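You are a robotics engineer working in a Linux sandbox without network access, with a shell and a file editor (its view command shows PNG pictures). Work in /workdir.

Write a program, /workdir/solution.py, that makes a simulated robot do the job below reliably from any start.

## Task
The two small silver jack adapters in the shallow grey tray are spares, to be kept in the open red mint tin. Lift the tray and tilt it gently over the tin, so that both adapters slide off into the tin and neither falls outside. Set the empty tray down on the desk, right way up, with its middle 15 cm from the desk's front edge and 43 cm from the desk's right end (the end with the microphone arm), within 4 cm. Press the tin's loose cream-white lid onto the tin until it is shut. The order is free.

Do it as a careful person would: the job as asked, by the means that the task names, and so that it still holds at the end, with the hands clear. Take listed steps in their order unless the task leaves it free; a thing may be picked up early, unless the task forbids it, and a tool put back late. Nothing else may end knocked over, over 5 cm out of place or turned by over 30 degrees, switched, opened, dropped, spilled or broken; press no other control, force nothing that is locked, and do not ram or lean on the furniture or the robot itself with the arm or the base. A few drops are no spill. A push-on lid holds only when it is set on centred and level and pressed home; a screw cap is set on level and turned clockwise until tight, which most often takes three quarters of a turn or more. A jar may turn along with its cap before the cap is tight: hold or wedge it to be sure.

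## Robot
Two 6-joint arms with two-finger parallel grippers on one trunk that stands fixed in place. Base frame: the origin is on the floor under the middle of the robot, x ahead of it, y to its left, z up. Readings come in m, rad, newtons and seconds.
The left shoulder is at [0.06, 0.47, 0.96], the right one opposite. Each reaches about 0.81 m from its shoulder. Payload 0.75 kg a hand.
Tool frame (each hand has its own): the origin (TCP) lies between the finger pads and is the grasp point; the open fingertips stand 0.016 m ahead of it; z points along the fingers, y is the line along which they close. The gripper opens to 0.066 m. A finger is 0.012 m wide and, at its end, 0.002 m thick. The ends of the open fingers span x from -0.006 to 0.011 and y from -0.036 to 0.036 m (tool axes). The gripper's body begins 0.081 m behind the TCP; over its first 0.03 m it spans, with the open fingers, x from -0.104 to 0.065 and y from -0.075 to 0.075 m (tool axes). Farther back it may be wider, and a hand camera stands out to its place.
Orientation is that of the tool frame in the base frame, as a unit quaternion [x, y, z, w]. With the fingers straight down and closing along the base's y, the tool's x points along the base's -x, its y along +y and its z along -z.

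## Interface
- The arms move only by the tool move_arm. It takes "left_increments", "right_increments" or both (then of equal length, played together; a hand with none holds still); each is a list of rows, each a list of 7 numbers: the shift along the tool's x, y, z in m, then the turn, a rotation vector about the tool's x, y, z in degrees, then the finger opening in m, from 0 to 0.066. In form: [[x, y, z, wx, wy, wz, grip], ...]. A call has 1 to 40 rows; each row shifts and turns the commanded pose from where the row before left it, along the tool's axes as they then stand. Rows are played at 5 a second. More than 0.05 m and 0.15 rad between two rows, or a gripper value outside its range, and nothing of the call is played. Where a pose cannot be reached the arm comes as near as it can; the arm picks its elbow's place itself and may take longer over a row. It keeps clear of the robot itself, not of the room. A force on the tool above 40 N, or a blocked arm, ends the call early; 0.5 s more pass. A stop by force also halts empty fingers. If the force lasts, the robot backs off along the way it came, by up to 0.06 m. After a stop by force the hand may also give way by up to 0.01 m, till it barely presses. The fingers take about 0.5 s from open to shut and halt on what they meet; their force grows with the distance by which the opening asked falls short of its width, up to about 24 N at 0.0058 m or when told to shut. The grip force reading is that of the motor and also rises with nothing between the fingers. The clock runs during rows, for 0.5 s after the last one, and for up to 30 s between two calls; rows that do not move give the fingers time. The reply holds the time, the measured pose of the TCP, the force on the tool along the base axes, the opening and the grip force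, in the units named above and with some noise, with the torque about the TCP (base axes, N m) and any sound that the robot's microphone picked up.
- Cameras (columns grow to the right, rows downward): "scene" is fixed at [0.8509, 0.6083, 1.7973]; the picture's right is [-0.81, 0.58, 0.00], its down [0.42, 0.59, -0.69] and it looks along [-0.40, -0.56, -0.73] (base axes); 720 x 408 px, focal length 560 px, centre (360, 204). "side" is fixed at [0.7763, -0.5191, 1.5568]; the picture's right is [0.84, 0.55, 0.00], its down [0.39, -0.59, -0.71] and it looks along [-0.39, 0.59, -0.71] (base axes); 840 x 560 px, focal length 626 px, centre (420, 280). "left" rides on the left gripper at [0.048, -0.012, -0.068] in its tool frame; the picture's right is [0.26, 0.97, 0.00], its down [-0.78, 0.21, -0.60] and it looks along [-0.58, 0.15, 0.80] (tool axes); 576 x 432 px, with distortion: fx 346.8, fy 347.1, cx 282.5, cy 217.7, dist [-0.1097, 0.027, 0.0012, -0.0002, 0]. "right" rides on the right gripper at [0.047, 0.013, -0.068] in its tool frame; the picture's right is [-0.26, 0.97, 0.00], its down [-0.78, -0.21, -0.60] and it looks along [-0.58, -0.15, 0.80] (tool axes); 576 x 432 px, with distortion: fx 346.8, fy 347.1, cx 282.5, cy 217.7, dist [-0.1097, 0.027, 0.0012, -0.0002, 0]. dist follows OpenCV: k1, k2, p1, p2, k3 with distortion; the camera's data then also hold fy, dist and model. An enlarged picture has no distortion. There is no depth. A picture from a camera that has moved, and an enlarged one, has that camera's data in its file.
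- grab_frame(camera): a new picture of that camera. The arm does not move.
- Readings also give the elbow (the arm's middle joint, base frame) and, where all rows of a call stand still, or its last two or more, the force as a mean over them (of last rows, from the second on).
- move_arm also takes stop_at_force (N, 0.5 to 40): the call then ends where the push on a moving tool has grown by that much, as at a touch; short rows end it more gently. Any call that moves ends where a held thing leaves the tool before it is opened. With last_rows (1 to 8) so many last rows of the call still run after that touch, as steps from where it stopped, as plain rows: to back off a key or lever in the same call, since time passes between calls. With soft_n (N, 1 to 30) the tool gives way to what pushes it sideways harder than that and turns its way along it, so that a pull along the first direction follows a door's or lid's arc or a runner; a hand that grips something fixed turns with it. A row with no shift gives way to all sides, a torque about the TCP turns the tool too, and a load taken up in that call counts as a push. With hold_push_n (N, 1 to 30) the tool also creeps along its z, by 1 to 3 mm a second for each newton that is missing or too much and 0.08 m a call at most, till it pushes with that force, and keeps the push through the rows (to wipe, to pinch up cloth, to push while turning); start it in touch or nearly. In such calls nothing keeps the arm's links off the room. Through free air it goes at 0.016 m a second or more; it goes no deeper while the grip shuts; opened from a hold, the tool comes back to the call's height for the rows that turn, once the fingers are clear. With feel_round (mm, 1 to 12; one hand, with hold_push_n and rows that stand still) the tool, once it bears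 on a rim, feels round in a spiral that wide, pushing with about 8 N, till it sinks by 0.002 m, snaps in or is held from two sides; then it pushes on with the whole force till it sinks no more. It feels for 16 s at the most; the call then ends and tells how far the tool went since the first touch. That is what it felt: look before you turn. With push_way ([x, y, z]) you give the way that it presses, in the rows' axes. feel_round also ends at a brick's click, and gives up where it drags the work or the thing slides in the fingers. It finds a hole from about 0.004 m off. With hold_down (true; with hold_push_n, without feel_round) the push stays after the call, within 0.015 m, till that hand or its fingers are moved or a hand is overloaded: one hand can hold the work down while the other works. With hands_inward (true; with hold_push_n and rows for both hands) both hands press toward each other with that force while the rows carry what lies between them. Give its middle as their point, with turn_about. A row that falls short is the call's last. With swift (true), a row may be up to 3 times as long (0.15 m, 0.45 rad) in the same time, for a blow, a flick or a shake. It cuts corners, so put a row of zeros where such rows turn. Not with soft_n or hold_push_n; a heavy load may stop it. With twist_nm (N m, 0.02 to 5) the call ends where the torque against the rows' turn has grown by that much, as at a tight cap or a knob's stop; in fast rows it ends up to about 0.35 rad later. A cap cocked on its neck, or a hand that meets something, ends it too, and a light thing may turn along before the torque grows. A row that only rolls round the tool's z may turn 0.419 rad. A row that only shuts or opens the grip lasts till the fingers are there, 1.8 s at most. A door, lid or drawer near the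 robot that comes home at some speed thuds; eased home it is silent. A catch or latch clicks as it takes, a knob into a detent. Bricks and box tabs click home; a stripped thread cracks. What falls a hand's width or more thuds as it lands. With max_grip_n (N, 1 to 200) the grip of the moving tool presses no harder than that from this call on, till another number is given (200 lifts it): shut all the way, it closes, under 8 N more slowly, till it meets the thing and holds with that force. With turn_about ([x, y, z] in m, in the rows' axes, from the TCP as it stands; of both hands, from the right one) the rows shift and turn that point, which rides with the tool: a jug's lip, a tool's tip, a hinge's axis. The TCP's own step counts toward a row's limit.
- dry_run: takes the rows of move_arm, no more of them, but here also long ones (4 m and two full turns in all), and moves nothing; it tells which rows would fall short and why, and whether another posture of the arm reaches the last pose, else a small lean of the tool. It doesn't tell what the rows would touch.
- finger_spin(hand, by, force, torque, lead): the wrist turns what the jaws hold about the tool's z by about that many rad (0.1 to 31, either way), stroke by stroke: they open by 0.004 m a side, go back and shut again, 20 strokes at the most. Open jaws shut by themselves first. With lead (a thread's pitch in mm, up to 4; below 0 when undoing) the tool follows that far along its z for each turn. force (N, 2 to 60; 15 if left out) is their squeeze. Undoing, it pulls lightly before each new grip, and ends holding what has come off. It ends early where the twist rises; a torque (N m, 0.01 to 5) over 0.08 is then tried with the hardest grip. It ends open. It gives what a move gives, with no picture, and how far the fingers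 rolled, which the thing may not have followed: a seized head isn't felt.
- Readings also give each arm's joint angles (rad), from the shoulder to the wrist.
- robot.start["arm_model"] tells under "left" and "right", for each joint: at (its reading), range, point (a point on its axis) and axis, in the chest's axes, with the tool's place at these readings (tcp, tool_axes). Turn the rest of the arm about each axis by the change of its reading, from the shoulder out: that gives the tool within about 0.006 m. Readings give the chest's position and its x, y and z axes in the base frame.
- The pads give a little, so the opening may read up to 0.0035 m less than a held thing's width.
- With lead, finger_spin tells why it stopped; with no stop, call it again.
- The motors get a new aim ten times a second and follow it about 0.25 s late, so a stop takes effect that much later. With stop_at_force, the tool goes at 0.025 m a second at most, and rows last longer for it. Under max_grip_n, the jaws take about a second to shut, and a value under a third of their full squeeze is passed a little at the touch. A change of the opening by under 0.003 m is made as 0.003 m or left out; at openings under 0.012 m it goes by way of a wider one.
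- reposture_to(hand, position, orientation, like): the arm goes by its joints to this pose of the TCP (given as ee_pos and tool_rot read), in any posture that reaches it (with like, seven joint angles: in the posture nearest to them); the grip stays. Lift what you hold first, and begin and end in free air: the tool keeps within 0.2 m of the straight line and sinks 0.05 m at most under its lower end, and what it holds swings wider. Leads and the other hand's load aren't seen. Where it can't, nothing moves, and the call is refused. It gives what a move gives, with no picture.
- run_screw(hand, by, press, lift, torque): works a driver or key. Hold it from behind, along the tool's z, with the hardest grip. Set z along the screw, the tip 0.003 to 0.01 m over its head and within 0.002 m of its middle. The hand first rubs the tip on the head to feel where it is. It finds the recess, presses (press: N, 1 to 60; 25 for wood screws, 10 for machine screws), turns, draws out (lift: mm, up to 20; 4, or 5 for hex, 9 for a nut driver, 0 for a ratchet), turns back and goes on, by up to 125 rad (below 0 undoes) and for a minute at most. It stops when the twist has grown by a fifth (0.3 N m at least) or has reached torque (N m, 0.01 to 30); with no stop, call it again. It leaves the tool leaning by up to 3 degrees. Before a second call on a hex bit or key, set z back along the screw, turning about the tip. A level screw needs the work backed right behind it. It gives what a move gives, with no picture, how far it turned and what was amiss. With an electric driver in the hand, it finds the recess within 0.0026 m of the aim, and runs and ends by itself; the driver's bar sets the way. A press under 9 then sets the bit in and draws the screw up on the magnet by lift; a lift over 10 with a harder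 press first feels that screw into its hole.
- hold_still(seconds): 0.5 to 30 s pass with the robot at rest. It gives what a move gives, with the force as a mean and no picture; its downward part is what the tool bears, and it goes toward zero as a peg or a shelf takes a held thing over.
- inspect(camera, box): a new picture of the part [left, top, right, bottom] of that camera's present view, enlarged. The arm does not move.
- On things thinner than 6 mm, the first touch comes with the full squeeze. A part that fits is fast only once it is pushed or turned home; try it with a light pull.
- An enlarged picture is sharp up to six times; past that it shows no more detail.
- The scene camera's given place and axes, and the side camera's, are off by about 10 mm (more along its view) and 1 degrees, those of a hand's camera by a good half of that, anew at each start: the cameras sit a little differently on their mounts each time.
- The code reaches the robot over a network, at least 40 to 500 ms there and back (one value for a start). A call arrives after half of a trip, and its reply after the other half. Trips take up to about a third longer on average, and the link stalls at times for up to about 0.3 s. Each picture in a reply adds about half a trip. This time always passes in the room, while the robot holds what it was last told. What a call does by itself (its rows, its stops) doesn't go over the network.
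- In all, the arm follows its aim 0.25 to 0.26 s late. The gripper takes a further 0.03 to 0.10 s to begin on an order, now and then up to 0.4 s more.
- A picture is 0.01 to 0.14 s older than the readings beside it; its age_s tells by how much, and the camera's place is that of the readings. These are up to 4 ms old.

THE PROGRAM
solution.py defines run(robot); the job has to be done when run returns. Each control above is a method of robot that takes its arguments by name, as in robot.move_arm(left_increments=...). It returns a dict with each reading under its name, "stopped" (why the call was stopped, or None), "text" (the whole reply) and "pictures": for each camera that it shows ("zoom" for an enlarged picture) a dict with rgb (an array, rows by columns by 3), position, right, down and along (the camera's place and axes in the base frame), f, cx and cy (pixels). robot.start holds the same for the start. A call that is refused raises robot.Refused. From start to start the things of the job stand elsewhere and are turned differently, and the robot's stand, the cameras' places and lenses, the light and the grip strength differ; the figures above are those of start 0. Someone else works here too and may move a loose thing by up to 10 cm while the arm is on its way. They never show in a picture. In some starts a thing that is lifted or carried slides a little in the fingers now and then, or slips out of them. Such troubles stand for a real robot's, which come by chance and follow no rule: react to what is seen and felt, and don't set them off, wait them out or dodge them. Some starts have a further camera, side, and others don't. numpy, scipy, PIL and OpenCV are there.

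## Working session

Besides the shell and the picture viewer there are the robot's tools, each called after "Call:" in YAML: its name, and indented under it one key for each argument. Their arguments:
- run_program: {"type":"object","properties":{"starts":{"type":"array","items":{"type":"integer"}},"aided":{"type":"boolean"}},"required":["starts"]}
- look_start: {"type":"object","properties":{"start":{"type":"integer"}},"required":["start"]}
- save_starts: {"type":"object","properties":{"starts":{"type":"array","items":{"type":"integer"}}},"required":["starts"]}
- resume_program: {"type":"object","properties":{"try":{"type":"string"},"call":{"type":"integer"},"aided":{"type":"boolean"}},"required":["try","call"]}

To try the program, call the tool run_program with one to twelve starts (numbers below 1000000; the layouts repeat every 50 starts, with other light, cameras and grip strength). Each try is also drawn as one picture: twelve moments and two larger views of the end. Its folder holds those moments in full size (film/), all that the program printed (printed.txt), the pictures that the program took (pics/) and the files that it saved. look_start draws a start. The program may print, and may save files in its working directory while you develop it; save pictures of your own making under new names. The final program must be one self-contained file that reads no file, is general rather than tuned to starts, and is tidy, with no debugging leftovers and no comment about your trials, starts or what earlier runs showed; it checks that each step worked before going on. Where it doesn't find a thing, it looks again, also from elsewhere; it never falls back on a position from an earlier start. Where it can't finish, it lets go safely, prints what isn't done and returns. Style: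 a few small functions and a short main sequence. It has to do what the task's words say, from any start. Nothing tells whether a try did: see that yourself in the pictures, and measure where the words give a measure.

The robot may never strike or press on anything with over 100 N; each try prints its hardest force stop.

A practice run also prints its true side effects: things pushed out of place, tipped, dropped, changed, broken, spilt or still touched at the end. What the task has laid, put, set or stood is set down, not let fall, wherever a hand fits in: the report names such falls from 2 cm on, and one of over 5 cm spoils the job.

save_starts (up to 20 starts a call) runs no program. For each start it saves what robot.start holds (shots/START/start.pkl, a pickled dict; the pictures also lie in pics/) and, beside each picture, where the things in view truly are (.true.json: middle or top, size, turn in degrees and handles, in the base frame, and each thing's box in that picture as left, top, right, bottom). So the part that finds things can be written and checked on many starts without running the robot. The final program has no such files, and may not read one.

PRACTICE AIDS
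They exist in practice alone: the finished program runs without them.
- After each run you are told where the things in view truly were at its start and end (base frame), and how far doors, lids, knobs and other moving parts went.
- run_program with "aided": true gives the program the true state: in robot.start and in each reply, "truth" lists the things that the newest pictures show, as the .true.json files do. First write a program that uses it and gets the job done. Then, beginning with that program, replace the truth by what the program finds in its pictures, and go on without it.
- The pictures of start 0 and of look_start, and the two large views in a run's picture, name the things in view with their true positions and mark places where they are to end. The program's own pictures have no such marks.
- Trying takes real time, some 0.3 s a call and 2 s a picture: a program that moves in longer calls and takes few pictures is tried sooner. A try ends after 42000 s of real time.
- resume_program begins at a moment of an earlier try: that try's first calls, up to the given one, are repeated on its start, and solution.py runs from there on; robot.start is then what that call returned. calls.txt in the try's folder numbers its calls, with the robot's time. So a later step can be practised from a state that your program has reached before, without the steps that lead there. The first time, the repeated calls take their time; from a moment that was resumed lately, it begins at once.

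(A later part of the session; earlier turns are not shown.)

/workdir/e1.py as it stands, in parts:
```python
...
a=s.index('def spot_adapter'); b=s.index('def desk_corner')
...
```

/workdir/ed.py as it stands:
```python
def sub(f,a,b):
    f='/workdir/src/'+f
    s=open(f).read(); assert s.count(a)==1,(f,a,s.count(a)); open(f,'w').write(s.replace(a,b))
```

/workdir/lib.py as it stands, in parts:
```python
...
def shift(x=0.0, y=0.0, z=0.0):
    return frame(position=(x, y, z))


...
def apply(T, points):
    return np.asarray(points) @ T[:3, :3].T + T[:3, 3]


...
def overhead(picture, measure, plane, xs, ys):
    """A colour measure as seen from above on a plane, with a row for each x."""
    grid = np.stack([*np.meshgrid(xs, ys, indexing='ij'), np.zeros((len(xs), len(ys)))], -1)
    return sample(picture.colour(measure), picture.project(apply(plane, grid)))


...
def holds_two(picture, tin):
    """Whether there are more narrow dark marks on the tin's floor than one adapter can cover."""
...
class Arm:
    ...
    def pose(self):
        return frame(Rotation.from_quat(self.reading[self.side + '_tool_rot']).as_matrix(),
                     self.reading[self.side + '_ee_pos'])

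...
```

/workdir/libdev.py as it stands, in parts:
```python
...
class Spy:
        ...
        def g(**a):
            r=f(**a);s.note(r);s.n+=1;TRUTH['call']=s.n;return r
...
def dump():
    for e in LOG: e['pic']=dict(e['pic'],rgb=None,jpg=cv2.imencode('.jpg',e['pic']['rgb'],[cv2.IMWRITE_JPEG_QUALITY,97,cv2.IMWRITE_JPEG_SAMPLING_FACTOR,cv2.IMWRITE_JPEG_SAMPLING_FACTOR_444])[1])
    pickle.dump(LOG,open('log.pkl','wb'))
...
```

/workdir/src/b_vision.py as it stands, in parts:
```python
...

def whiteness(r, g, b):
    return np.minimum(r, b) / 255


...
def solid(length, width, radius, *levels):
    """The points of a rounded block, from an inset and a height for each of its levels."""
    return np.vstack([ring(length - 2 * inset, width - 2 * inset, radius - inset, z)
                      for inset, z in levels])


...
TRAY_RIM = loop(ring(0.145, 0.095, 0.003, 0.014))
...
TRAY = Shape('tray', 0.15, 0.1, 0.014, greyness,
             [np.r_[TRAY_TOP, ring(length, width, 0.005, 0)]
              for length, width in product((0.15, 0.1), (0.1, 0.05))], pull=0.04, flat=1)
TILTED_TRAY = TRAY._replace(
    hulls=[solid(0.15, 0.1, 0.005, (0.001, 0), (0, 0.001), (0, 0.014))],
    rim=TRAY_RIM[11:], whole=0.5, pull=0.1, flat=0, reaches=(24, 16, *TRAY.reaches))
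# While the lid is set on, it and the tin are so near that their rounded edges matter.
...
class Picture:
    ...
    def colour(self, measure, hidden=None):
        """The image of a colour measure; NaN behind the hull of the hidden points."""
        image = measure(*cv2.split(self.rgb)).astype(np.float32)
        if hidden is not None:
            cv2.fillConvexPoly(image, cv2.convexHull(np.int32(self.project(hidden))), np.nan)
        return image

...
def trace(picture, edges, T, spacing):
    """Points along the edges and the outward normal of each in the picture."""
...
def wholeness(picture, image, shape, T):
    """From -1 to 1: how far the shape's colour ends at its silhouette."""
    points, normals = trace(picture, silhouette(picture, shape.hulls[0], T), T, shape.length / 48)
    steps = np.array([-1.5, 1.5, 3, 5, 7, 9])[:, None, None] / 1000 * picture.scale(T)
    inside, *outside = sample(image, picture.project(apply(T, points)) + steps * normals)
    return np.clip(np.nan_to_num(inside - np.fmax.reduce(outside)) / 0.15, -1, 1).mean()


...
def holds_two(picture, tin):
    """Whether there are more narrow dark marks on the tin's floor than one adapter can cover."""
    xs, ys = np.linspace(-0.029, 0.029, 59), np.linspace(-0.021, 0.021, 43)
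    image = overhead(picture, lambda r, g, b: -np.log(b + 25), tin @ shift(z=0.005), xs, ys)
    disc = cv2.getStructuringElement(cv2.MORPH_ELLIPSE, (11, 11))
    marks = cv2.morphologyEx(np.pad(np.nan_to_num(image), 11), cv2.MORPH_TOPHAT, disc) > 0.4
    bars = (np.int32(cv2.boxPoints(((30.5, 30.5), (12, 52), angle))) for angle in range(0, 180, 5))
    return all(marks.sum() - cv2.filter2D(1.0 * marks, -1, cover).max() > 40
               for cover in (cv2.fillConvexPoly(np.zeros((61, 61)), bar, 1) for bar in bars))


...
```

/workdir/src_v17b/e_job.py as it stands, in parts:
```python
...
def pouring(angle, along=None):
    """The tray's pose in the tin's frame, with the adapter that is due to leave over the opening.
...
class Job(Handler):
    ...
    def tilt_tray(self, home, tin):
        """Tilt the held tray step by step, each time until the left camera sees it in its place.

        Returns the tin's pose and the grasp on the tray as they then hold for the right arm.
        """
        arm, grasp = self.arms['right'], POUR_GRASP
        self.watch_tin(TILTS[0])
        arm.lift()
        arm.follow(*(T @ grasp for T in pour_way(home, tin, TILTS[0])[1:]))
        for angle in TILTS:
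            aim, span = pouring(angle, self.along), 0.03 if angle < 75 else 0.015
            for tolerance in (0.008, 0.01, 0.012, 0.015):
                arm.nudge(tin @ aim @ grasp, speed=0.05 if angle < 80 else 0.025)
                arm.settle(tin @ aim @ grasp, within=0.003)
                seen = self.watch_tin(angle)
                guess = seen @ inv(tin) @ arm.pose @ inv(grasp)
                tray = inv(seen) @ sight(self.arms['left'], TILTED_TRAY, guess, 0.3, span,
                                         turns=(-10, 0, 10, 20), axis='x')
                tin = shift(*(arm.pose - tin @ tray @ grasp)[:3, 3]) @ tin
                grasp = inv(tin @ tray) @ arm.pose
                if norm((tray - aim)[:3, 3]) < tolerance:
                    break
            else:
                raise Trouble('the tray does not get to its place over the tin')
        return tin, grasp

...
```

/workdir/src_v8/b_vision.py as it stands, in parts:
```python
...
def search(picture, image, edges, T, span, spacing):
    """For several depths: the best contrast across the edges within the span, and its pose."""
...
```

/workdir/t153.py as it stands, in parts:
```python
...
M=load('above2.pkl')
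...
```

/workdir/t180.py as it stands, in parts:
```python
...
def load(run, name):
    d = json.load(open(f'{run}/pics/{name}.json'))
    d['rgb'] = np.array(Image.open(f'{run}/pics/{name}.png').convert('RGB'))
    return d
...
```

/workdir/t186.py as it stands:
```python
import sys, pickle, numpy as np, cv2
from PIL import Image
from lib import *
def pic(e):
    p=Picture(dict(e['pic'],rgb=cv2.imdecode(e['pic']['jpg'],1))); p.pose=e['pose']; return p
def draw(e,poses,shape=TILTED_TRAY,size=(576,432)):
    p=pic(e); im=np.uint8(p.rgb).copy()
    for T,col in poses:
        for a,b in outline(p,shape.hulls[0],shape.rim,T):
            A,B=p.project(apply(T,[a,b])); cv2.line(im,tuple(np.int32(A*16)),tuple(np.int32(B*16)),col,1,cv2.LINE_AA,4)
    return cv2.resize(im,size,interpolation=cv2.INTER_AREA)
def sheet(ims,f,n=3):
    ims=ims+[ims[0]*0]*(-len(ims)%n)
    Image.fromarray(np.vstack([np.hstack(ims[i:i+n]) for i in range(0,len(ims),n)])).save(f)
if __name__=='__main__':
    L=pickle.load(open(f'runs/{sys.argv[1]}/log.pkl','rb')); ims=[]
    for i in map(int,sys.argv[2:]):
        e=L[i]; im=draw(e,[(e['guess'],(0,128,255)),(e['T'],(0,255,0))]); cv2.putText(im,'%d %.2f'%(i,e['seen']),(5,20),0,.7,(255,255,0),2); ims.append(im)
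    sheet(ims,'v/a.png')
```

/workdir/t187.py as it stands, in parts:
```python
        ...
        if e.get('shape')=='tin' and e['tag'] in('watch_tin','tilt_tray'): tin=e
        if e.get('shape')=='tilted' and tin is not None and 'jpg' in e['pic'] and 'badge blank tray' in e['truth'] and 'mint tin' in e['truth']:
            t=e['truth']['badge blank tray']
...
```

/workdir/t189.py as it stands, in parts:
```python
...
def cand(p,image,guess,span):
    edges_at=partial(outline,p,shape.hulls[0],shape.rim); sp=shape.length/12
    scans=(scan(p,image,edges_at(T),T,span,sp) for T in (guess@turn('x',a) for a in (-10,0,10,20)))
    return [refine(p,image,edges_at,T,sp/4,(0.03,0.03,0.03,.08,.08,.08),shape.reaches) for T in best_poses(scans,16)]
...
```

```bash
cd /workdir && cat > t190.py <<'EOF'
import pickle, numpy as np
from lib import *
R=pickle.load(open('tiltc.pkl','rb'))
def err(T,r): return 1000*norm(apply(T,(0,0,.007))-r['ref'])
for n in('1/15','3/10','4/8'):
    print(n,'best possible >8:',sum(min(err(c[0],r) for c in r['out'][n])>8 for r in R))
    for wi in ((2,3) if n=='1/15' else (2,)):
      for w in (0,0.25,0.5):
        for pull in (0.03,0.1):
            E=[];M=[]
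            for r in R:
                m=np.array([c[1]+w*c[wi]-pull*(norm((c[0]-r['guess'])[:3,3])/.03)**2 for c in r['out'][n]]); e=np.array([err(c[0],r) for c in r['out'][n]])
                E.append(e[m.argmax()])
                M.append(np.max(m[e<9],initial=-1)-np.max(m[e>16],initial=-1))
            E=np.array(E);M=np.array(M)
            print('  wi',wi,'w',w,'pull',pull,'med %.1f p90 %.1f >8: %d >12: %d >18: %d'%(np.median(E),np.percentile(E,90),(E>8).sum(),(E>12).sum(),(E>18).sum()),'margin<.05: %d'%(M<.05).sum(),[r['run'][:3]+'/'+r['run'][9:]+':%d'%e for r,e in zip(R,E) if e>15][:6])
EOF
python3 t190.py
```

```text
1/15 best possible >8: 0
  wi 2 w 0 pull 0.03 med 2.8 p90 6.8 >8: 21 >12: 7 >18: 2 margin<.05: 19 ['060/100:19', '074/0:17', '074/0:18']
  wi 2 w 0 pull 0.1 med 2.8 p90 6.7 >8: 21 >12: 9 >18: 5 margin<.05: 18 ['060/100:19', '074/0:33', '074/0:17', '074/0:18', '086/200:26', '086/200:27']
  wi 2 w 0.25 pull 0.03 med 2.7 p90 6.3 >8: 11 >12: 4 >18: 3 margin<.05: 11 ['060/100:19', '061/100:26', '074/0:18']
  wi 2 w 0.25 pull 0.1 med 2.6 p90 6.1 >8: 12 >12: 5 >18: 5 margin<.05: 11 ['061/100:26', '082/0:34', '086/200:26', '086/200:27', '086/200:31']
  wi 2 w 0.5 pull 0.03 med 2.5 p90 5.9 >8: 12 >12: 4 >18: 4 margin<.05: 9 ['061/100:26', '082/0:34', '086/200:28', '086/200:27']
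  wi 2 w 0.5 pull 0.1 med 2.5 p90 5.9 >8: 14 >12: 6 >18: 6 margin<.05: 8 ['061/100:26', '082/0:34', '086/200:28', '086/200:26', '086/200:27', '086/200:31']
  wi 3 w 0 pull 0.03 med 2.8 p90 6.8 >8: 21 >12: 7 >18: 2 margin<.05: 19 ['060/100:19', '074/0:17', '074/0:18']
  wi 3 w 0 pull 0.1 med 2.8 p90 6.7 >8: 21 >12: 9 >18: 5 margin<.05: 18 ['060/100:19', '074/0:33', '074/0:17', '074/0:18', '086/200:26', '086/200:27']
  wi 3 w 0.25 pull 0.03 med 2.7 p90 6.1 >8: 8 >12: 2 >18: 1 margin<.05: 7 ['074/0:18']
  wi 3 w 0.25 pull 0.1 med 2.6 p90 6.0 >8: 9 >12: 3 >18: 3 margin<.05: 10 ['061/100:26', '086/200:26', '086/200:27']
  wi 3 w 0.5 pull 0.03 med 2.5 p90 5.8 >8: 5 >12: 1 >18: 1 margin<.05: 4 ['061/100:26']
  wi 3 w 0.5 pull 0.1 med 2.5 p90 5.8 >8: 8 >12: 4 >18: 4 margin<.05: 6 ['061/100:26', '082/0:34', '086/200:26', '086/200:27']
3/10 best possible >8: 0
  wi 2 w 0 pull 0.03 med 2.8 p90 6.4 >8: 18 >12: 7 >18: 3 margin<.05: 17 ['060/100:18', '062/126:15', '074/0:18', '074/0:19']
  wi 2 w 0 pull 0.1 med 2.7 p90 6.1 >8: 15 >12: 7 >18: 5 margin<.05: 16 ['062/126:15', '074/0:18', '074/0:19', '082/0:30', '086/200:26', '086/200:27']
  wi 2 w 0.25 pull 0.03 med 2.6 p90 5.8 >8: 8 >12: 1 >18: 1 margin<.05: 8 ['074/0:19']
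  wi 2 w 0.25 pull 0.1 med 2.6 p90 5.9 >8: 11 >12: 3 >18: 3 margin<.05: 7 ['082/0:30', '086/200:26', '086/200:27']
  wi 2 w 0.5 pull 0.03 med 2.5 p90 5.6 >8: 6 >12: 0 >18: 0 margin<.05: 5 []
  wi 2 w 0.5 pull 0.1 med 2.5 p90 5.6 >8: 10 >12: 4 >18: 4 margin<.05: 6 ['082/0:34', '082/0:30', '086/200:26', '086/200:27']
4/8 best possible >8: 0
  wi 2 w 0 pull 0.03 med 2.8 p90 6.3 >8: 18 >12: 6 >18: 2 margin<.05: 20 ['062/126:15', '074/0:26', '074/0:17', '074/0:19']
  wi 2 w 0 pull 0.1 med 2.8 p90 6.0 >8: 16 >12: 2 >18: 0 margin<.05: 12 ['074/0:17']
  wi 2 w 0.25 pull 0.03 med 2.6 p90 5.6 >8: 7 >12: 1 >18: 0 margin<.05: 4 []
  wi 2 w 0.25 pull 0.1 med 2.6 p90 5.7 >8: 7 >12: 0 >18: 0 margin<.05: 4 []
  wi 2 w 0.5 pull 0.03 med 2.5 p90 5.4 >8: 6 >12: 0 >18: 0 margin<.05: 2 []
  wi 2 w 0.5 pull 0.1 med 2.5 p90 5.4 >8: 8 >12: 2 >18: 2 margin<.05: 2 ['086/200:26', '086/200:26']
```

```bash
cd /workdir && cat > t191.py <<'EOF'
from t189 import *
import t189
used={(d['run'],d['i']) for d in t189.S}
rest=[d for d in D if (d['run'],d['i']) not in used]
rng=np.random.default_rng(1)
S=[rest[k] for k in rng.permutation(len(rest))[:260]]+[d for d in t189.S if d['run'] in('086_start200','082_start0','061_start100','060_start100','074_start0')]
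M={'1/15':greyness,'4/8':M['4/8'],'6/9':lambda r,g,b:(np.minimum(r,b)+6)/(np.maximum(r,b)+9)}
def job(k):
    d=S[k]; p=pic(d); out={}; g=np.random.default_rng(k)
    G=shift(*(d['ref']-apply(d['guess'],(0,0,.007))))@d['guess']
    G=shift(*(p.pose[:3,2]*g.choice([-.022,.022,.03])+g.normal(0,.007,3)))@G
    for n,m in M.items():
        image=p.colour(m); C=cand(p,image,G,0.03)
        out[n]=[(T,seen,wholeness(p,image,shape,T),0) for T,seen in C]
    return dict(run=d['run'],i=d['i'],ref=d['ref'],guess=G,tilt=d['tilt'],out=out)
if __name__=='__main__':
    with Pool(2) as P: R=P.map(job,range(len(S)),4)
    pickle.dump(R,open('tiltc2.pkl','wb'))
    def err(T,r): return 1000*norm(apply(T,(0,0,.007))-r['ref'])
    for n in M:
        print(n,len(R),'best possible >8:',sum(min(err(c[0],r) for c in r['out'][n])>8 for r in R))
        for w in (0.5,0.8):
            for pull in (0.01,0.03,0.1):
                E=np.array([err(max(r['out'][n],key=lambda c:c[1]+w*c[2]-pull*(norm((c[0]-r['guess'])[:3,3])/.03)**2)[0],r) for r in R])
                print('  w',w,'pull',pull,'med %.1f p90 %.1f >8: %d >12: %d >18: %d'%(np.median(E),np.percentile(E,90),(E>8).sum(),(E>12).sum(),(E>18).sum()),[r['run'][:3]+'/'+r['run'][9:]+':%d'%e for r,e in zip(R,E) if e>12][:6])
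EOF
time python3 t191.py
```

```text
1/15 322 best possible >8: 1
  w 0.5 pull 0.01 med 2.6 p90 6.1 >8: 12 >12: 2 >18: 2 ['082/0:35', '086/200:28']
  w 0.5 pull 0.03 med 2.6 p90 6.3 >8: 14 >12: 5 >18: 4 ['062/125:33', '082/0:35', '086/200:28', '086/200:27', '086/200:15']
  w 0.5 pull 0.1 med 2.6 p90 6.5 >8: 18 >12: 9 >18: 8 ['062/125:33', '057/85:48', '082/151:33', '061/100:30', '082/0:35', '086/200:28']
  w 0.8 pull 0.01 med 2.5 p90 5.9 >8: 13 >12: 5 >18: 4 ['057/85:48', '082/0:35', '086/200:28', '086/200:27', '086/200:15']
  w 0.8 pull 0.03 med 2.5 p90 6.1 >8: 14 >12: 6 >18: 5 ['057/85:48', '082/0:35', '086/200:28', '086/200:26', '086/200:27', '086/200:15']
  w 0.8 pull 0.1 med 2.5 p90 6.4 >8: 17 >12: 9 >18: 8 ['062/125:33', '057/85:48', '082/151:33', '061/100:30', '082/0:35', '086/200:28']
4/8 322 best possible >8: 1
  w 0.5 pull 0.01 med 2.6 p90 5.9 >8: 12 >12: 0 >18: 0 []
  w 0.5 pull 0.03 med 2.6 p90 5.8 >8: 11 >12: 0 >18: 0 []
  w 0.5 pull 0.1 med 2.5 p90 5.9 >8: 13 >12: 3 >18: 3 ['086/200:27', '086/200:26', '086/200:26']
  w 0.8 pull 0.01 med 2.5 p90 5.5 >8: 10 >12: 0 >18: 0 []
  w 0.8 pull 0.03 med 2.5 p90 5.4 >8: 9 >12: 0 >18: 0 []
  w 0.8 pull 0.1 med 2.5 p90 5.5 >8: 12 >12: 3 >18: 3 ['086/200:27', '086/200:26', '086/200:26']
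6/9 322 best possible >8: 1
  w 0.5 pull 0.01 med 2.5 p90 5.4 >8: 9 >12: 0 >18: 0 []
  w 0.5 pull 0.03 med 2.5 p90 5.3 >8: 8 >12: 0 >18: 0 []
  w 0.5 pull 0.1 med 2.5 p90 5.3 >8: 6 >12: 0 >18: 0 []
  w 0.8 pull 0.01 med 2.4 p90 5.1 >8: 5 >12: 0 >18: 0 []
  w 0.8 pull 0.03 med 2.4 p90 5.1 >8: 5 >12: 0 >18: 0 []
  w 0.8 pull 0.1 med 2.4 p90 5.2 >8: 5 >12: 0 >18: 0 []
real	3m16.477s
user	6m23.606s
sys	0m0.882s
```

```bash
cd /workdir && cat > t192.py <<'EOF'
import pickle,glob,numpy as np,cv2
from lib import *
from t186 import pic,sheet
R=pickle.load(open('tiltc2.pkl','rb'))
s=[max(r['out']['6/9'],key=lambda c:c[1]+.8*c[2]-.03*(norm((c[0]-r['guess'])[:3,3])/.03)**2)[1] for r in R]; print('seen',np.percentile(s,[0,1,10,50]))
A=[]
for f in sorted(glob.glob('runs/0[5678]*/log.pkl')):
    for i,e in enumerate(pickle.load(open(f,'rb'))):
        if e['tag']=='above' and 'jpg' in e['pic'] and 'mint tin' in e['truth']:
            ad=[t for t in (e.get('last') or []) if t['name']=='jack adapter']
            c=np.array(e['truth']['mint tin']['centre'])
            n=sum(norm((np.array(t['centre'])-c)[:2])<.04 and abs(t['centre'][2]-c[2])<.04 for t in ad)
            A.append(dict(run=f.split('/')[1],i=i,pic=e['pic'],pose=e['pose'],T=e['T'],n=n,said=e['seen']))
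pickle.dump(A,open('above.pkl','wb'))
from collections import Counter
print(Counter((a['n'],holds_two(pic(a),a['T'])) for a in A))
print([(a['run'],a['i'],a['n']) for a in A if a['n']<2])
EOF
python3 t192.py; grep -c thud runs/0[678]*/trace.txt | grep -v ":0" | tr '\n' ' '; grep -l "holds_two\|rings" t*.py | tr '\n' ' '
```

```text
seen [0.51107459 0.54289987 0.61442567 0.74862488]
Counter({(np.int64(2), True): 127, (np.int64(2), False): 11, (np.int64(1), False): 5, (np.int64(1), True): 1})
[('057_start104', 78, np.int64(1)), ('074_start200', 91, np.int64(1)), ('074_start200', 93, np.int64(1)), ('074_start200', 95, np.int64(1)), ('086_start200', 73, np.int64(1)), ('086_start200', 75, np.int64(1))]
runs/063_start150/trace.txt:1 runs/064_start156/trace.txt:1 runs/074_start213/trace.txt:1 runs/075_start41/trace.txt:1 runs/082_start138/trace.txt:1 runs/086_start200/trace.txt:1 t107.py t108.py t192.py 
```

```bash
cd /workdir && cat > t193.py <<'EOF'
import pickle,numpy as np,cv2
from lib import *
from t186 import pic,sheet
A=pickle.load(open('above.pkl','rb'))
def left(picture,tin):
    xs, ys = np.linspace(-0.029, 0.029, 59), np.linspace(-0.021, 0.021, 43)
    image = overhead(picture, lambda r, g, b: -np.log(b + 25), tin @ shift(z=0.005), xs, ys)
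    disc = cv2.getStructuringElement(cv2.MORPH_ELLIPSE, (11, 11))
    marks = cv2.morphologyEx(np.pad(np.nan_to_num(image), 11), cv2.MORPH_TOPHAT, disc) > 0.4
    bars = (np.int32(cv2.boxPoints(((30.5, 30.5), (12, 52), angle))) for angle in range(0, 180, 5))
    return min(marks.sum() - cv2.filter2D(1.0 * marks, -1, cover).max() for cover in (cv2.fillConvexPoly(np.zeros((61, 61)), bar, 1) for bar in bars)),marks
for a in A: a['left'],a['marks']=left(pic(a),a['T'])
print(np.percentile([a['left'] for a in A if a['n']==2],[0,5,10,25,50,90]))
S=[a for a in A if a['n']<2]+sorted([a for a in A if a['n']==2],key=lambda a:a['left'])[:18]
ims=[]
for a in S:
    p=pic(a); xs,ys=np.arange(-.04,.0401,.00033),np.arange(-.032,.0321,.00033)
    im=np.uint8(np.dstack([np.nan_to_num(overhead(p,lambda r,g,b,k=k:(r,g,b)[k],a['T']@shift(z=.005),xs,ys)) for k in range(3)]))
    m=cv2.resize(np.uint8(a['marks']),im.shape[1::-1],interpolation=0)
    im=np.ascontiguousarray(im); cv2.drawContours(im,cv2.findContours(m,cv2.RETR_LIST,cv2.CHAIN_APPROX_NONE)[0],-1,(0,255,0),1)
    cv2.putText(im,'%s n%d %d'%(a['run'][:3]+'/'+a['run'][9:],a['n'],a['left']),(3,15),0,.5,(255,255,0),1); ims.append(im)
sheet(ims,'v/a.png',8)
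EOF
python3 t193.py; grep -B3 -A2 thud runs/063_start150/trace.txt runs/075_start41/trace.txt runs/082_start138/trace.txt runs/064_start156/trace.txt runs/074_start213/trace.txt| cut -c1-170; grep "POUR\|SOUND\|STOP" runs/074_start200/trace.txt | cut -c1-150 | head -30
```

```text
[  9.    30.8   47.7   93.25 127.5  196.3 ]
runs/063_start150/trace.txt-216 #43 watch_tin tin 0.96 432,-16,796/0,1,85 G -5,10,-4 E 2,-8,-4/-1
runs/063_start150/trace.txt-217 POUR 86 86 tin 430,-8 lip -13,-10 gap 13 ad ['-27,-15,91', '-1,-16,99']
runs/063_start150/trace.txt-218 #44 tilt_tray tilted 0.78 461,-30,930/-84,1,87 G 2,-3,-4 E 5,-8,-2/1
runs/063_start150/trace.txt:218 SOUND heard: thud
runs/063_start150/trace.txt-223 #45 watch_tin tin 0.94 436,-8,791/1,-0,86 G -2,3,-9 E 8,-1,-9/0
runs/063_start150/trace.txt-224 POUR 93 95 tin 429,-8 lip -6,-9 gap 20 ad ['-20,-13,97', '4,9,8']
--
runs/075_start41/trace.txt-185 #41 watch_tin tin 0.92 434,-19,801/2,5,86 G -18,17,1 E 5,-9,0/4
runs/075_start41/trace.txt-186 POUR 107 109 tin 430,-7 lip -6,-11 gap 12 ad ['-8,-14,91', '-1,8,8']
runs/075_start41/trace.txt-187 #42 tilt_tray tilted 0.75 450,-15,936/-105,4,85 G 2,-0,1 E 12,-2,2/3
runs/075_start41/trace.txt:187 SOUND heard: thud
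runs/075_start41/trace.txt-191 #43 watch_tin tin 0.90 434,-19,800/2,4,86 G -16,14,0 E 6,-9,0/4
runs/075_start41/trace.txt-192 POUR 114 116 tin 429,-7 lip -0,-12 gap 13 ad ['-5,16,8', '-1,-7,8']
--
runs/082_start138/trace.txt-177 #39 watch_tin tin 0.97 450,8,789/-3,-3,94 G 1,4,-11 E 17,8,-11/-2
runs/082_start138/trace.txt-178 POUR 100 102 tin 432,-2 lip -2,-9 gap 13 ad ['-15,-12,91', '15,-9,96']
runs/082_start138/trace.txt-179 #40 tilt_tray tilted 0.70 464,-4,923/-101,-3,95 G 4,-0,-3 E 20,-2,-11/-2
runs/082_start138/trace.txt:179 SOUND heard: thud
runs/082_start138/trace.txt-183 #41 watch_tin tin 0.97 450,7,789/-3,-3,94 G 0,3,-11 E 16,8,-11/-2
runs/082_start138/trace.txt-184 POUR 107 111 tin 432,-3 lip 9,-7 gap 16 ad ['0,-9,8', '-5,15,8']
--
runs/064_start156/trace.txt-124 grip right 0.0023
runs/064_start156/trace.txt-124 took tray right lean 25 to 482,-24,947/-65,0,86
runs/064_start156/trace.txt-127 #27 watch_tin tin 1.00 428,-23,780/0,3,-95 G 11,-17,-20 E -1,-2,-20/-3
runs/064_start156/trace.txt:132 SOUND heard: thud
runs/064_start156/trace.txt-133 STOP right elbow 125 stopped in row 4 (right hand): the held thing left the tool; the commanded pose 
runs/064_start156/trace.txt-133 move TROUBLE the right arm has stopped in row 4 (right hand): the held thing left the tool; the commanded pose is now the measured one
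--
runs/074_start213/trace.txt-430 #113 watch_tin tin 0.79 440,-6,792/-0,1,-94 G 0,5,-8 E 9,-2,-8/0
runs/074_start213/trace.txt-431 POUR 93 94 tin 431,-4 lip -22,-9 gap 8 ad ['-0,-14,93', '-0,-14,85']
runs/074_start213/trace.txt-432 #114 tilt_tray tilted 0.75 459,-30,922/-93,0,86 G -1,2,-1 E 10,-3,-6/0
runs/074_start213/trace.txt:432 SOUND heard: thud
runs/074_start213/trace.txt-438 #115 watch_tin tin 0.97 439,-6,792/-0,-1,86 G -0,5,-8 E 9,-2,-9/0
runs/074_start213/trace.txt-439 POUR 100 100 tin 430,-4 lip -26,-11 gap 12 ad ['-5,12,8', '-3,-15,89']
65 STOP right elbow 85 stopped in row 7 (right hand): the held thing left the tool; the commanded pose 
206 STOP right elbow 108 stopped in row 8 (right hand): the held thing left the tool; the commanded pose 
298 POUR 65 67 tin 431,-7 lip 6,-8 gap 40 ad ['-17,-14,122', '34,-16,119']
304 POUR 65 64 tin 431,-7 lip -8,-10 gap 31 ad ['-31,-17,111', '20,-18,111']
310 POUR 70 72 tin 431,-7 lip -3,-8 gap 27 ad ['-25,-16,107', '26,-15,107']
316 POUR 78 81 tin 431,-7 lip -5,-10 gap 18 ad ['-27,-16,97', '24,-17,96']
322 POUR 86 85 tin 431,-7 lip -8,-8 gap 11 ad ['-30,-14,89', '21,-16,88']
328 POUR 93 97 tin 431,-7 lip -2,-9 gap 11 ad ['-25,-10,89', '26,-13,87']
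334 POUR 100 101 tin 431,-7 lip -7,-7 gap 9 ad ['-29,-9,86', '22,-10,86']
340 POUR 107 109 tin 431,-7 lip -14,-9 gap 11 ad ['-36,-10,90', '15,-10,89']
346 POUR 114 115 tin 430,-6 lip -25,-8 gap 13 ad ['-88,41,4', '-4,9,8']
352 POUR 120 122 tin 430,-6 lip -25,-8 gap 13 ad ['-88,41,4', '-4,9,8']
453 SOUND heard: snap
```

View /workdir/v/a.png

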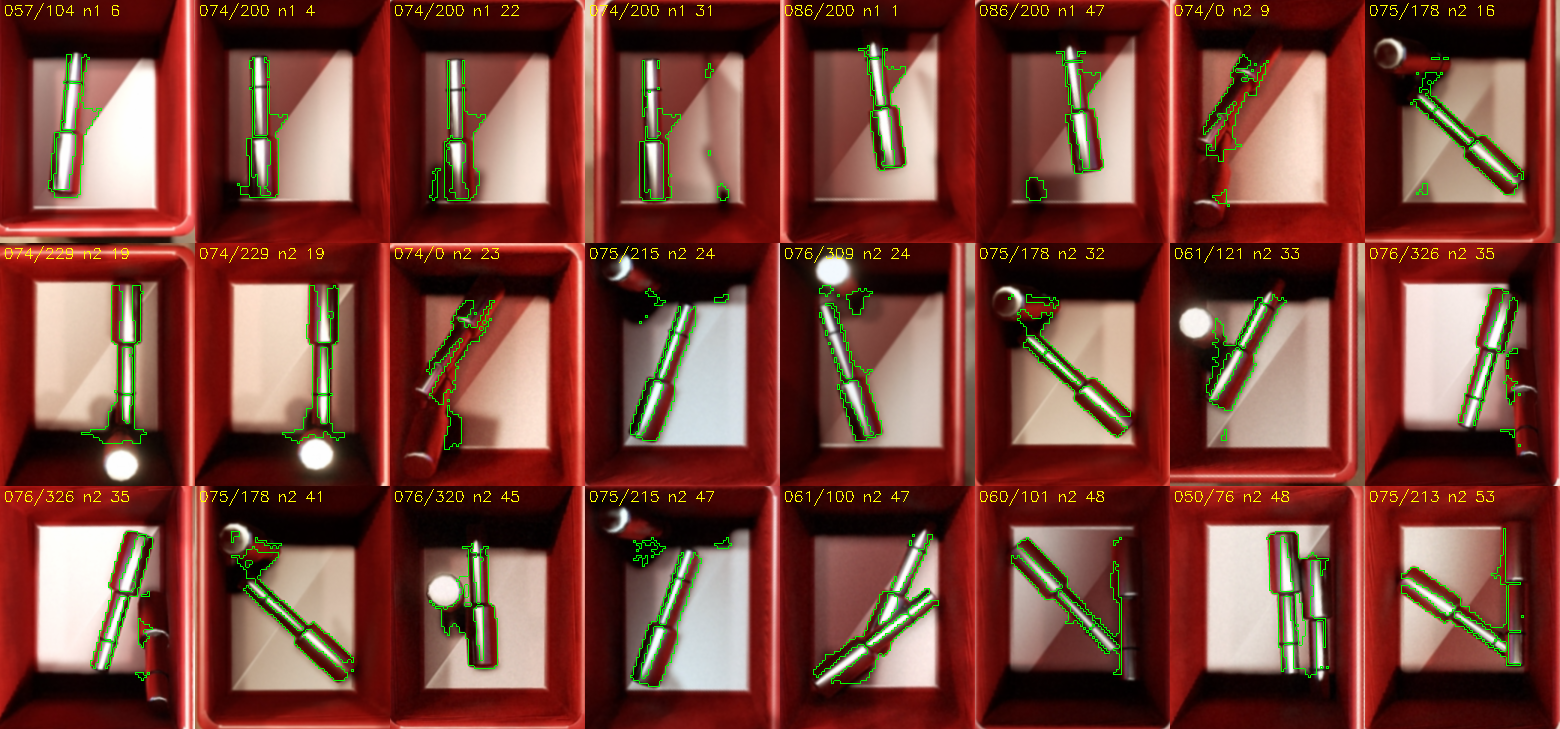

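```bash
cd /workdir && cat > t194.py <<'EOF'
import pickle,numpy as np,cv2,itertools
from lib import *
from t186 import pic,sheet
A=pickle.load(open('above.pkl','rb'))
def parts(picture,tin):
    xs, ys = np.linspace(-0.036, 0.036, 73), np.linspace(-0.028, 0.028, 57)
    image = np.nan_to_num(overhead(picture, lambda r, g, b: -np.log(b + 25), tin @ shift(z=0.005), xs, ys))
    disc = cv2.getStructuringElement(cv2.MORPH_ELLIPSE, (11, 11))
    marks = cv2.morphologyEx(np.pad(image[7:-7,7:-7], 11), cv2.MORPH_TOPHAT, disc) > 0.4
    bars = (np.int32(cv2.boxPoints(((30.5, 30.5), (12, 52), angle))) for angle in range(0, 180, 5))
    left=min(marks.sum() - cv2.filter2D(1.0 * marks, -1, cover).max() for cover in (cv2.fillConvexPoly(np.zeros((61, 61)), bar, 1) for bar in bars))
    return left,image
for a in A: a['left'],a['im']=parts(pic(a),a['T'])
for m in (5,6,7,8):
  for th in (-4.6,-4.9):
    for a in A:
        b=a['im']<th; b[m:-m,m:-m]=0; a['ends']=b.sum()
    print(m,th,'n1',[a['ends'] for a in A if a['n']<2],'low n2',[a['ends'] for a in A if a['n']==2 and a['left']<=60],'others>8: %d'%sum(a['ends']>8 for a in A if a['n']==2 and a['left']>60))
for a in A:
    b=a['im']<-4.6; b[7:-7,7:-7]=0; a['ends']=b.sum()
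S=[a for a in A if a['n']==2 and a['left']>60 and a['ends']>8][:24]
ims=[]
for a in S:
    p=pic(a); xs,ys=np.arange(-.04,.0401,.0005),np.arange(-.032,.0321,.0005)
    im=np.ascontiguousarray(np.uint8(np.dstack([np.nan_to_num(overhead(p,lambda r,g,b,k=k:(r,g,b)[k],a['T']@shift(z=.005),xs,ys)) for k in range(3)])))
    cv2.rectangle(im,(22,22),(106,138),(0,255,0));cv2.rectangle(im,(8,8),(120,152),(0,255,0))
    cv2.putText(im,'%d'%a['ends'],(3,15),0,.5,(255,255,0),1); ims.append(im)
sheet(ims,'v/a.png',12)
EOF
python3 t194.py | sed 's/np.int64//g'
```

```text
5 -4.6 n1 [(116), (0), (0), (97), (0), (0)] low n2 [(0), (23), (0), (0), (190), (0), (0), (3), (57), (31), (3), (78), (0), (1), (0), (19), (5), (181), (0), (0), (0)] others>8: 31
5 -4.9 n1 [(106), (0), (0), (81), (0), (0)] low n2 [(0), (16), (0), (0), (141), (0), (0), (0), (53), (27), (0), (48), (0), (0), (0), (16), (2), (114), (0), (0), (0)] others>8: 29
6 -4.6 n1 [(116), (0), (0), (97), (0), (0)] low n2 [(0), (32), (0), (0), (201), (0), (1), (7), (68), (43), (5), (80), (0), (3), (0), (25), (12), (193), (0), (2), (1)] others>8: 32
6 -4.9 n1 [(106), (0), (0), (81), (0), (0)] low n2 [(0), (24), (0), (0), (151), (0), (0), (2), (64), (38), (1), (50), (0), (1), (0), (20), (8), (126), (0), (1), (0)] others>8: 29
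7 -4.6 n1 [(116), (0), (0), (97), (0), (0)] low n2 [(0), (41), (0), (0), (212), (14), (2), (11), (79), (56), (6), (84), (1), (6), (0), (31), (70), (205), (0), (3), (7)] others>8: 33
7 -4.9 n1 [(106), (0), (0), (81), (0), (0)] low n2 [(0), (32), (0), (0), (161), (0), (0), (6), (74), (49), (2), (52), (0), (4), (0), (25), (16), (138), (0), (2), (5)] others>8: 31
8 -4.6 n1 [(161), (0), (0), (97), (0), (0)] low n2 [(0), (49), (0), (0), (222), (60), (4), (14), (88), (69), (8), (91), (3), (10), (0), (86), (130), (267), (0), (6), (8)] others>8: 60
8 -4.9 n1 [(106), (0), (0), (81), (0), (0)] low n2 [(0), (39), (0), (0), (170), (43), (2), (8), (82), (61), (4), (59), (2), (7), (0), (65), (73), (193), (0), (5), (6)] others>8: 47
```

View /workdir/v/a.png

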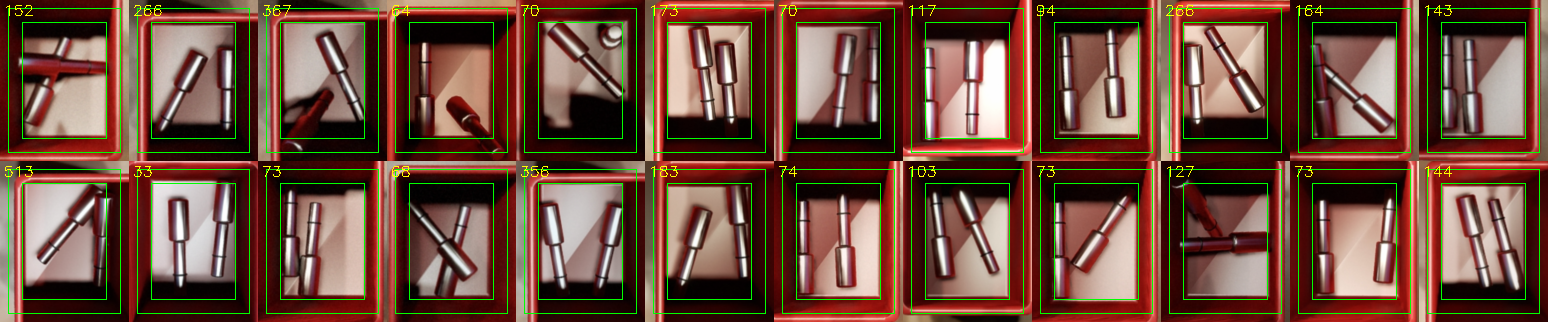

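```bash
cd /workdir && grep "marks" runs/074_start200/trace.txt | tr '\n' ';'; echo; python3 - <<'EOF'
import glob,re
rows=[]
for f in sorted(glob.glob('runs/0[5678]*/trace.txt')):
    marks=None;first=True
    for l in open(f):
        if ' marks ' in l: marks=l.split()[-1]; first=True
        m=re.search(r'POUR (\d+) (\S+) tin (\S+) lip (\S+),(\S+) gap (\S+) ad (.*)',l)
        if m and int(m[1])==78 and first:
            ad=[list(map(int,a.split(','))) for a in eval(m[7])]; first=False
            up=sorted([a for a in ad if a[2]>60],key=lambda a:-a[2])
            rows.append((f[5:-10],marks,[a[0]-int(m[4]) for a in up],[a[2] for a in up]))
import numpy as np
sep=[abs(r[2][0]-r[2][1]) for r in rows if len(r[2])==2]
print(len(rows),np.percentile(sep,[0,10,50,90,97,100]))
for r in rows:
    if len(r[2])==2 and (abs(r[2][0]-r[2][1])>33): print(r)
EOF
cat > e1.py <<'EOF'
from ed import sub
sub('b_vision.py','''def whiteness(''','''def paleness(r, g, b):
    """Like greyness, but about as high in the shade as in the light."""
    return (np.minimum(r, b) + 6) / (np.maximum(r, b) + 9)


def whiteness(''')
sub('b_vision.py','''TILTED_TRAY = TRAY._replace(
    hulls=[solid(0.15, 0.1, 0.005, (0.001, 0), (0, 0.001), (0, 0.014))],
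    rim=TRAY_RIM[11:], whole=0.5, pull=0.1, flat=0,''','''TILTED_TRAY = TRAY._replace(
    colour=paleness, hulls=[solid(0.15, 0.1, 0.005, (0.001, 0), (0, 0.001), (0, 0.014))],
    rim=TRAY_RIM[11:], whole=0.8, pull=0.03, flat=0,''')
sub('b_vision.py','cover).max() > 40','cover).max() > 60')
sub('e_job.py','''            aim, span = pouring(angle, self.along), 0.03 if angle < 75 else 0.015
''','''            aim = pouring(angle, self.along)
''')
sub('e_job.py','guess, 0.3, span,\n','guess, 0.4, 0.03,\n')
EOF
python3 e1.py; diff -r src_v17 src | grep -c '^[<>]'
```

```text
22 #10 marks 5,-18;44 #18 marks 8,-12;73 #22 marks 9,-9;111 #26 marks 17,-2;234 #50 marks 0,35;258 #62 marks -0,34;374 #89 marks None;394 #97 marks None;
131 [ 1.  27.  29.  31.  43.6 53. ]
('057_start104', '2,4', [-38, 15], [96, 95])
('061_start100', '-45,3', [-52, -3], [114, 96])
('063_start136', '-17,-4', [3, -34], [101, 96])
('063_start138', '27,15', [38, -5], [105, 101])
('074_start200', '-0,34', [-22, 29], [97, 96])
('075_start136', '-8,34', [-6, 46], [95, 94])
61
```

```bash
cd /workdir && for r in 057_start104 061_start100 063_start136 063_start138 075_start136; do echo "== $r $(grep -c 'left the tool' runs/$r/printed.txt)"; grep "POUR" runs/$r/trace.txt | awk '{print $3,$4,$8,$12,$13}' | tr -d "[]'" | tr '\n' '|' | cut -c1-700; echo; done; cat > t195.py <<'EOF'
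import glob, pickle, numpy as np, cv2
from lib import *
from t186 import pic,sheet
D=[]
for f in sorted(glob.glob('runs/0[5678]*/log.pkl')):
    tin=None
    for i,e in enumerate(pickle.load(open(f,'rb'))):
        if e.get('shape')=='tilted' and 'jpg' in e['pic'] and e.get('last'):
            t=[t for t in e['last'] if t['name']=='badge blank tray']; ad=[t for t in e['last'] if t['name']=='jack adapter']
            if not t or t[0]['tilt']<55: continue
            A=np.array([e['T'][:3,:3].T@(np.array(a['centre'])-t[0]['centre']) for a in ad]).reshape(-1,3)+(0,0,.007)
            A=A[(np.abs(A)<(.075,.056,.03)).all(1)]
            D.append(dict(run=f.split('/')[1],i=i,pic=e['pic'],pose=e['pose'],T=e['T'],guess=e['guess'],tilt=t[0]['tilt'],A=A))
pickle.dump(D,open('tiltad.pkl','wb'))
S=[];seen=set()
wide=('057_start104','061_start100','063_start136','063_start138','074_start200','075_start136')
for d in sorted(D,key=lambda d:d['run'] not in wide):
    if 74<d['tilt']<84 and d['run'] not in seen: seen.add(d['run']); S.append(d)
ims=[]
for d in S[:6]+S[6::5][:24]:
    p=pic(d); xs,ys=np.arange(-.075,.075,.0005),np.arange(-.005,.055,.0005)
    im=np.ascontiguousarray(np.uint8(np.dstack([np.nan_to_num(overhead(p,lambda r,g,b,k=k:(r,g,b)[k],d['T']@shift(z=.008),xs,ys)).T for k in range(3)])))
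    for a in d['A']: cv2.circle(im,(int((a[0]+.075)*2000),int((a[1]+.005)*2000)),3,(0,255,0),-1)
    cv2.putText(im,d['run'],(3,15),0,.5,(255,255,0),1); ims.append(im)
sheet(ims,'v/a.png',6)
EOF
python3 t195.py
```

```text
== 057_start104 2
65 63 -6,-4 -43,-13,114, 10,-12,115|70 69 -5,-10 -43,-17,101, 10,-18,100|78 77 -5,-10 -43,-17,96, 10,-17,95|86 83 -8,-12 -47,-18,83, 6,-19,81|86 86 -4,-13 -43,-18,93, 10,-19,92|93 93 -4,-11 -43,-14,84, 10,-15,83|93 95 -3,-12 -41,-15,91, 12,-16,90|100 102 -2,-13 -40,-16,88, 13,-15,87|107 108 -1,-12 -39,-15,90, 14,-14,89|114 117 -1,-10 -94,28,4, 0,8,8|120 122 -1,-9 -94,28,4, 0,8,8|

== 061_start100 2
65 67 44,-15 -7,-27,148, 41,-22,128|65 54 47,11 -5,-6,143, 45,3,127|65 63 37,-7 -15,-21,124, 33,-15,105|70 73 37,-11 -14,-23,122, 34,-18,104|78 79 39,-11 -13,-21,114, 36,-18,96|86 85 36,-11 -16,-18,109, 32,-18,90|93 93 35,-10 -17,-13,107, 31,-14,87|100 98 34,-12 6,-6,8, 30,-15,83|107 105 21,-12 6,-6,8, 18,-14,91|114 114 4,-12 6,-9,8, -12,-0,17|120 121 6,-10 6,-9,8, -12,-0,17|

== 063_start136 1
65 62 21,-16 -14,-23,104, 24,-26,110|65 65 13,-9 -23,-15,110, 15,-20,115|70 69 12,-10 -23,-17,106, 14,-20,111|78 80 12,-14 -22,-17,96, 15,-22,101|86 86 9,-12 -27,-15,86, 11,-19,90|86 90 19,-12 -18,-14,89, 20,-18,92|93 95 17,-12 -20,-14,90, 19,-15,93|100 101 14,-11 -22,-13,89, 16,-12,94|107 104 7,-11 5,-10,8, -7,14,8|107 111 13,-11 5,-10,8, -7,14,8|114 116 7,-10 5,-10,8, -7,14,8|120 121 6,-12 5,-10,8, -7,14,8|

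== 063_start138 1
65 68 -21,-5 -28,-12,119, 15,-15,121|65 65 -27,-11 -33,-19,110, 9,-21,114|70 69 -25,-9 -31,-17,105, 11,-18,109|78 78 -24,-11 -29,-17,101, 14,-18,105|86 85 -26,-10 -31,-15,84, 11,-17,88|93 93 -24,-11 -29,-14,91, 14,-14,95|100 100 -23,-9 -29,-12,85, 14,-10,88|107 108 -12,-11 -17,-12,89, -1,10,8|114 115 -18,-8 3,18,8, -1,5,8|114 115 -13,-9 3,18,8, -1,5,8|120 121 -12,-9 3,18,8, -1,5,8|

== 075_start136 3
65 61 7,-17 1,-25,97, 52,-26,97|65 65 -5,-10 -12,-17,107, 40,-18,106|70 69 -3,-11 -10,-18,103, 41,-19,102|78 77 -5,-14 -11,-21,95, 41,-23,94|86 86 -6,-13 -12,-19,90, 39,-20,88|93 94 1,-11 -6,-15,89, 46,-14,89|100 101 -2,-12 -8,-15,90, 44,-15,89|107 108 -15,-13 -22,-14,89, 30,-14,88|114 115 -26,-12 4,17,8, 21,-4,25|120 121 -25,-11 4,17,8, 21,-4,25|
```

View /workdir/v/a.png

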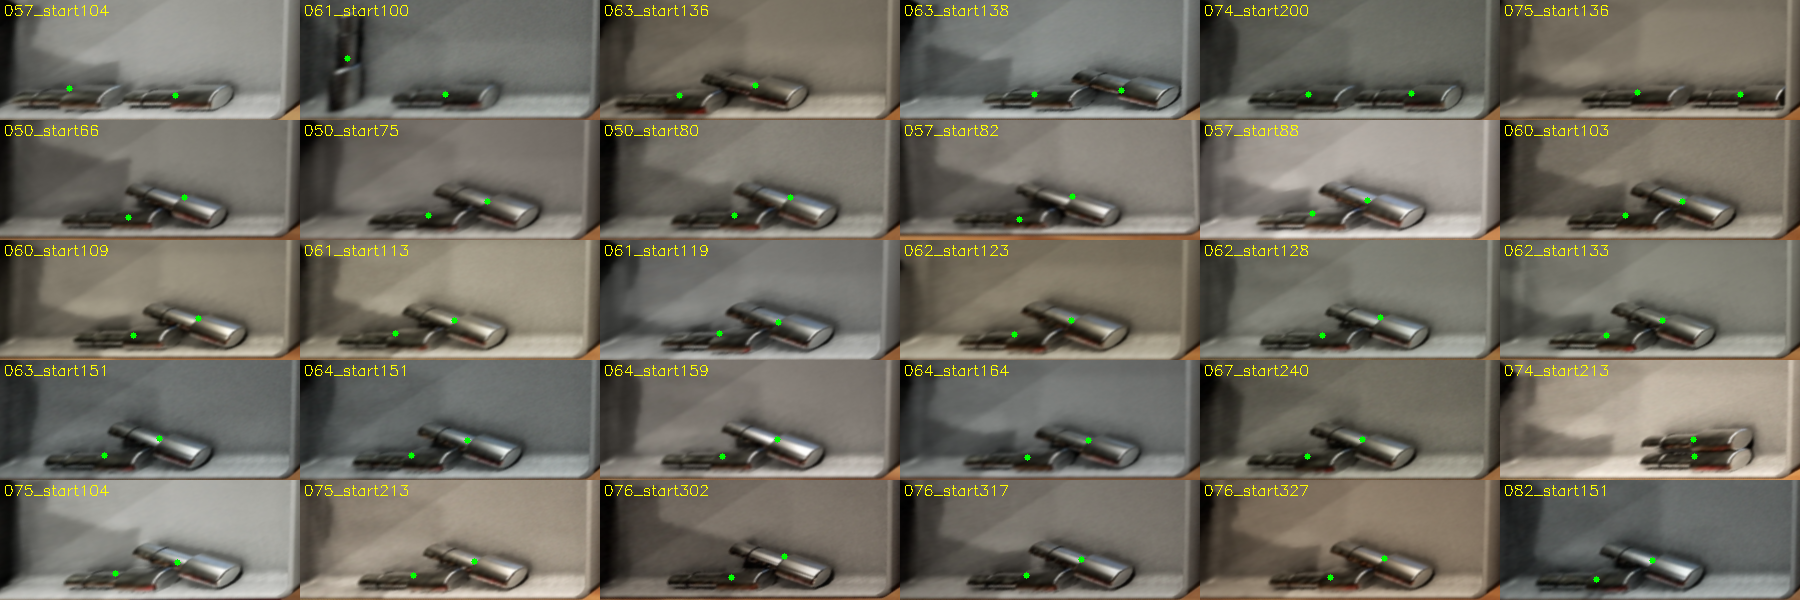

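```bash
cd /workdir && cat > t196.py <<'EOF'
import pickle, numpy as np, cv2, sys
from lib import *
from t186 import pic,sheet
D=[d for d in pickle.load(open('tiltad.pkl','rb')) if 60<d['tilt']<84 and len(d['A'])==2 and d['run']!='086_start200']
def along(picture, tray, y0=-0.046,y1=0.046,th=0.13,xm=0.066):
    xs, ys = np.arange(-xm, xm, 0.001), np.arange(y0, y1, 0.001)
    image = np.nan_to_num(overhead(picture, darkness, tray @ shift(z=0.008), xs, ys))
    lines = np.uint8(cv2.morphologyEx(image, cv2.MORPH_TOPHAT, np.ones((9, 9))) > th)
    blob = cv2.morphologyEx(lines, cv2.MORPH_CLOSE, np.ones((9, 9)), borderValue=0)
    blob = cv2.morphologyEx(blob, cv2.MORPH_OPEN, np.ones((5, 5)), borderValue=0)
    x = xs[np.nonzero(blob.T)[1]]
    return ([half.mean() for half in np.array_split(x, 2)] if len(x) > 80 else None),blob,xs,ys
if __name__=='__main__':
  P=[pic(d) for d in D]
  for kw in (dict(),dict(y0=0,y1=0.046),dict(y0=0,y1=0.05),dict(y0=0,y1=0.053),dict(y0=0,y1=0.053,th=0.2)):
    for lo,hi in((60,68),(68,75),(75,84)):
        E=[];none=0
        for d,p in zip(D,P):
            if not lo<=d['tilt']<hi: continue
            a=along(p,d['T'],**kw)[0]; t=d['A'][np.argsort(d['A'][:,1]),0]
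            if a is None: none+=1; continue
            E.append([1000*(np.mean(a)-t.mean()),1000*(a[0]-t[0]),1000*(a[1]-t[1])])
        E=np.array(E); print(kw,lo,len(E),'none',none,'mid: med %.1f sd %.1f >10: %d'%(np.median(E[:,0]),E[:,0].std(),(abs(E[:,0]-np.median(E[:,0]))>10).sum()),'first %.1f second %.1f'%tuple(np.median(E[:,1:],0)))
EOF
python3 t196.py
```

```text
{} 60 200 none 5 mid: med 12.3 sd 4.6 >10: 7 first -5.9 second 31.0
{} 68 163 none 1 mid: med 13.4 sd 4.3 >10: 5 first -4.6 second 31.7
{} 75 156 none 0 mid: med 11.1 sd 4.3 >10: 2 first -5.9 second 29.3
{'y0': 0, 'y1': 0.046} 60 200 none 5 mid: med 12.3 sd 4.5 >10: 7 first -5.8 second 31.0
{'y0': 0, 'y1': 0.046} 68 163 none 1 mid: med 13.5 sd 4.3 >10: 5 first -4.5 second 31.7
{'y0': 0, 'y1': 0.046} 75 156 none 0 mid: med 11.8 sd 3.8 >10: 2 first -5.3 second 29.6
{'y0': 0, 'y1': 0.05} 60 205 none 0 mid: med 9.1 sd 4.2 >10: 5 first -4.2 second 23.3
{'y0': 0, 'y1': 0.05} 68 164 none 0 mid: med 10.5 sd 3.8 >10: 2 first -3.2 second 24.8
{'y0': 0, 'y1': 0.05} 75 156 none 0 mid: med 8.0 sd 3.7 >10: 2 first -4.2 second 20.3
{'y0': 0, 'y1': 0.053} 60 205 none 0 mid: med 3.8 sd 4.5 >10: 7 first -5.2 second 13.1
{'y0': 0, 'y1': 0.053} 68 164 none 0 mid: med 5.9 sd 3.9 >10: 3 first -2.9 second 14.9
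{'y0': 0, 'y1': 0.053} 75 156 none 0 mid: med 4.9 sd 2.9 >10: 1 first -4.7 second 14.7
{'y0': 0, 'y1': 0.053, 'th': 0.2} 60 205 none 0 mid: med 4.7 sd 3.5 >10: 3 first -5.4 second 15.3
{'y0': 0, 'y1': 0.053, 'th': 0.2} 68 164 none 0 mid: med 6.6 sd 4.0 >10: 0 first -2.6 second 16.1
{'y0': 0, 'y1': 0.053, 'th': 0.2} 75 156 none 0 mid: med 6.4 sd 3.1 >10: 1 first -3.2 second 16.2
```

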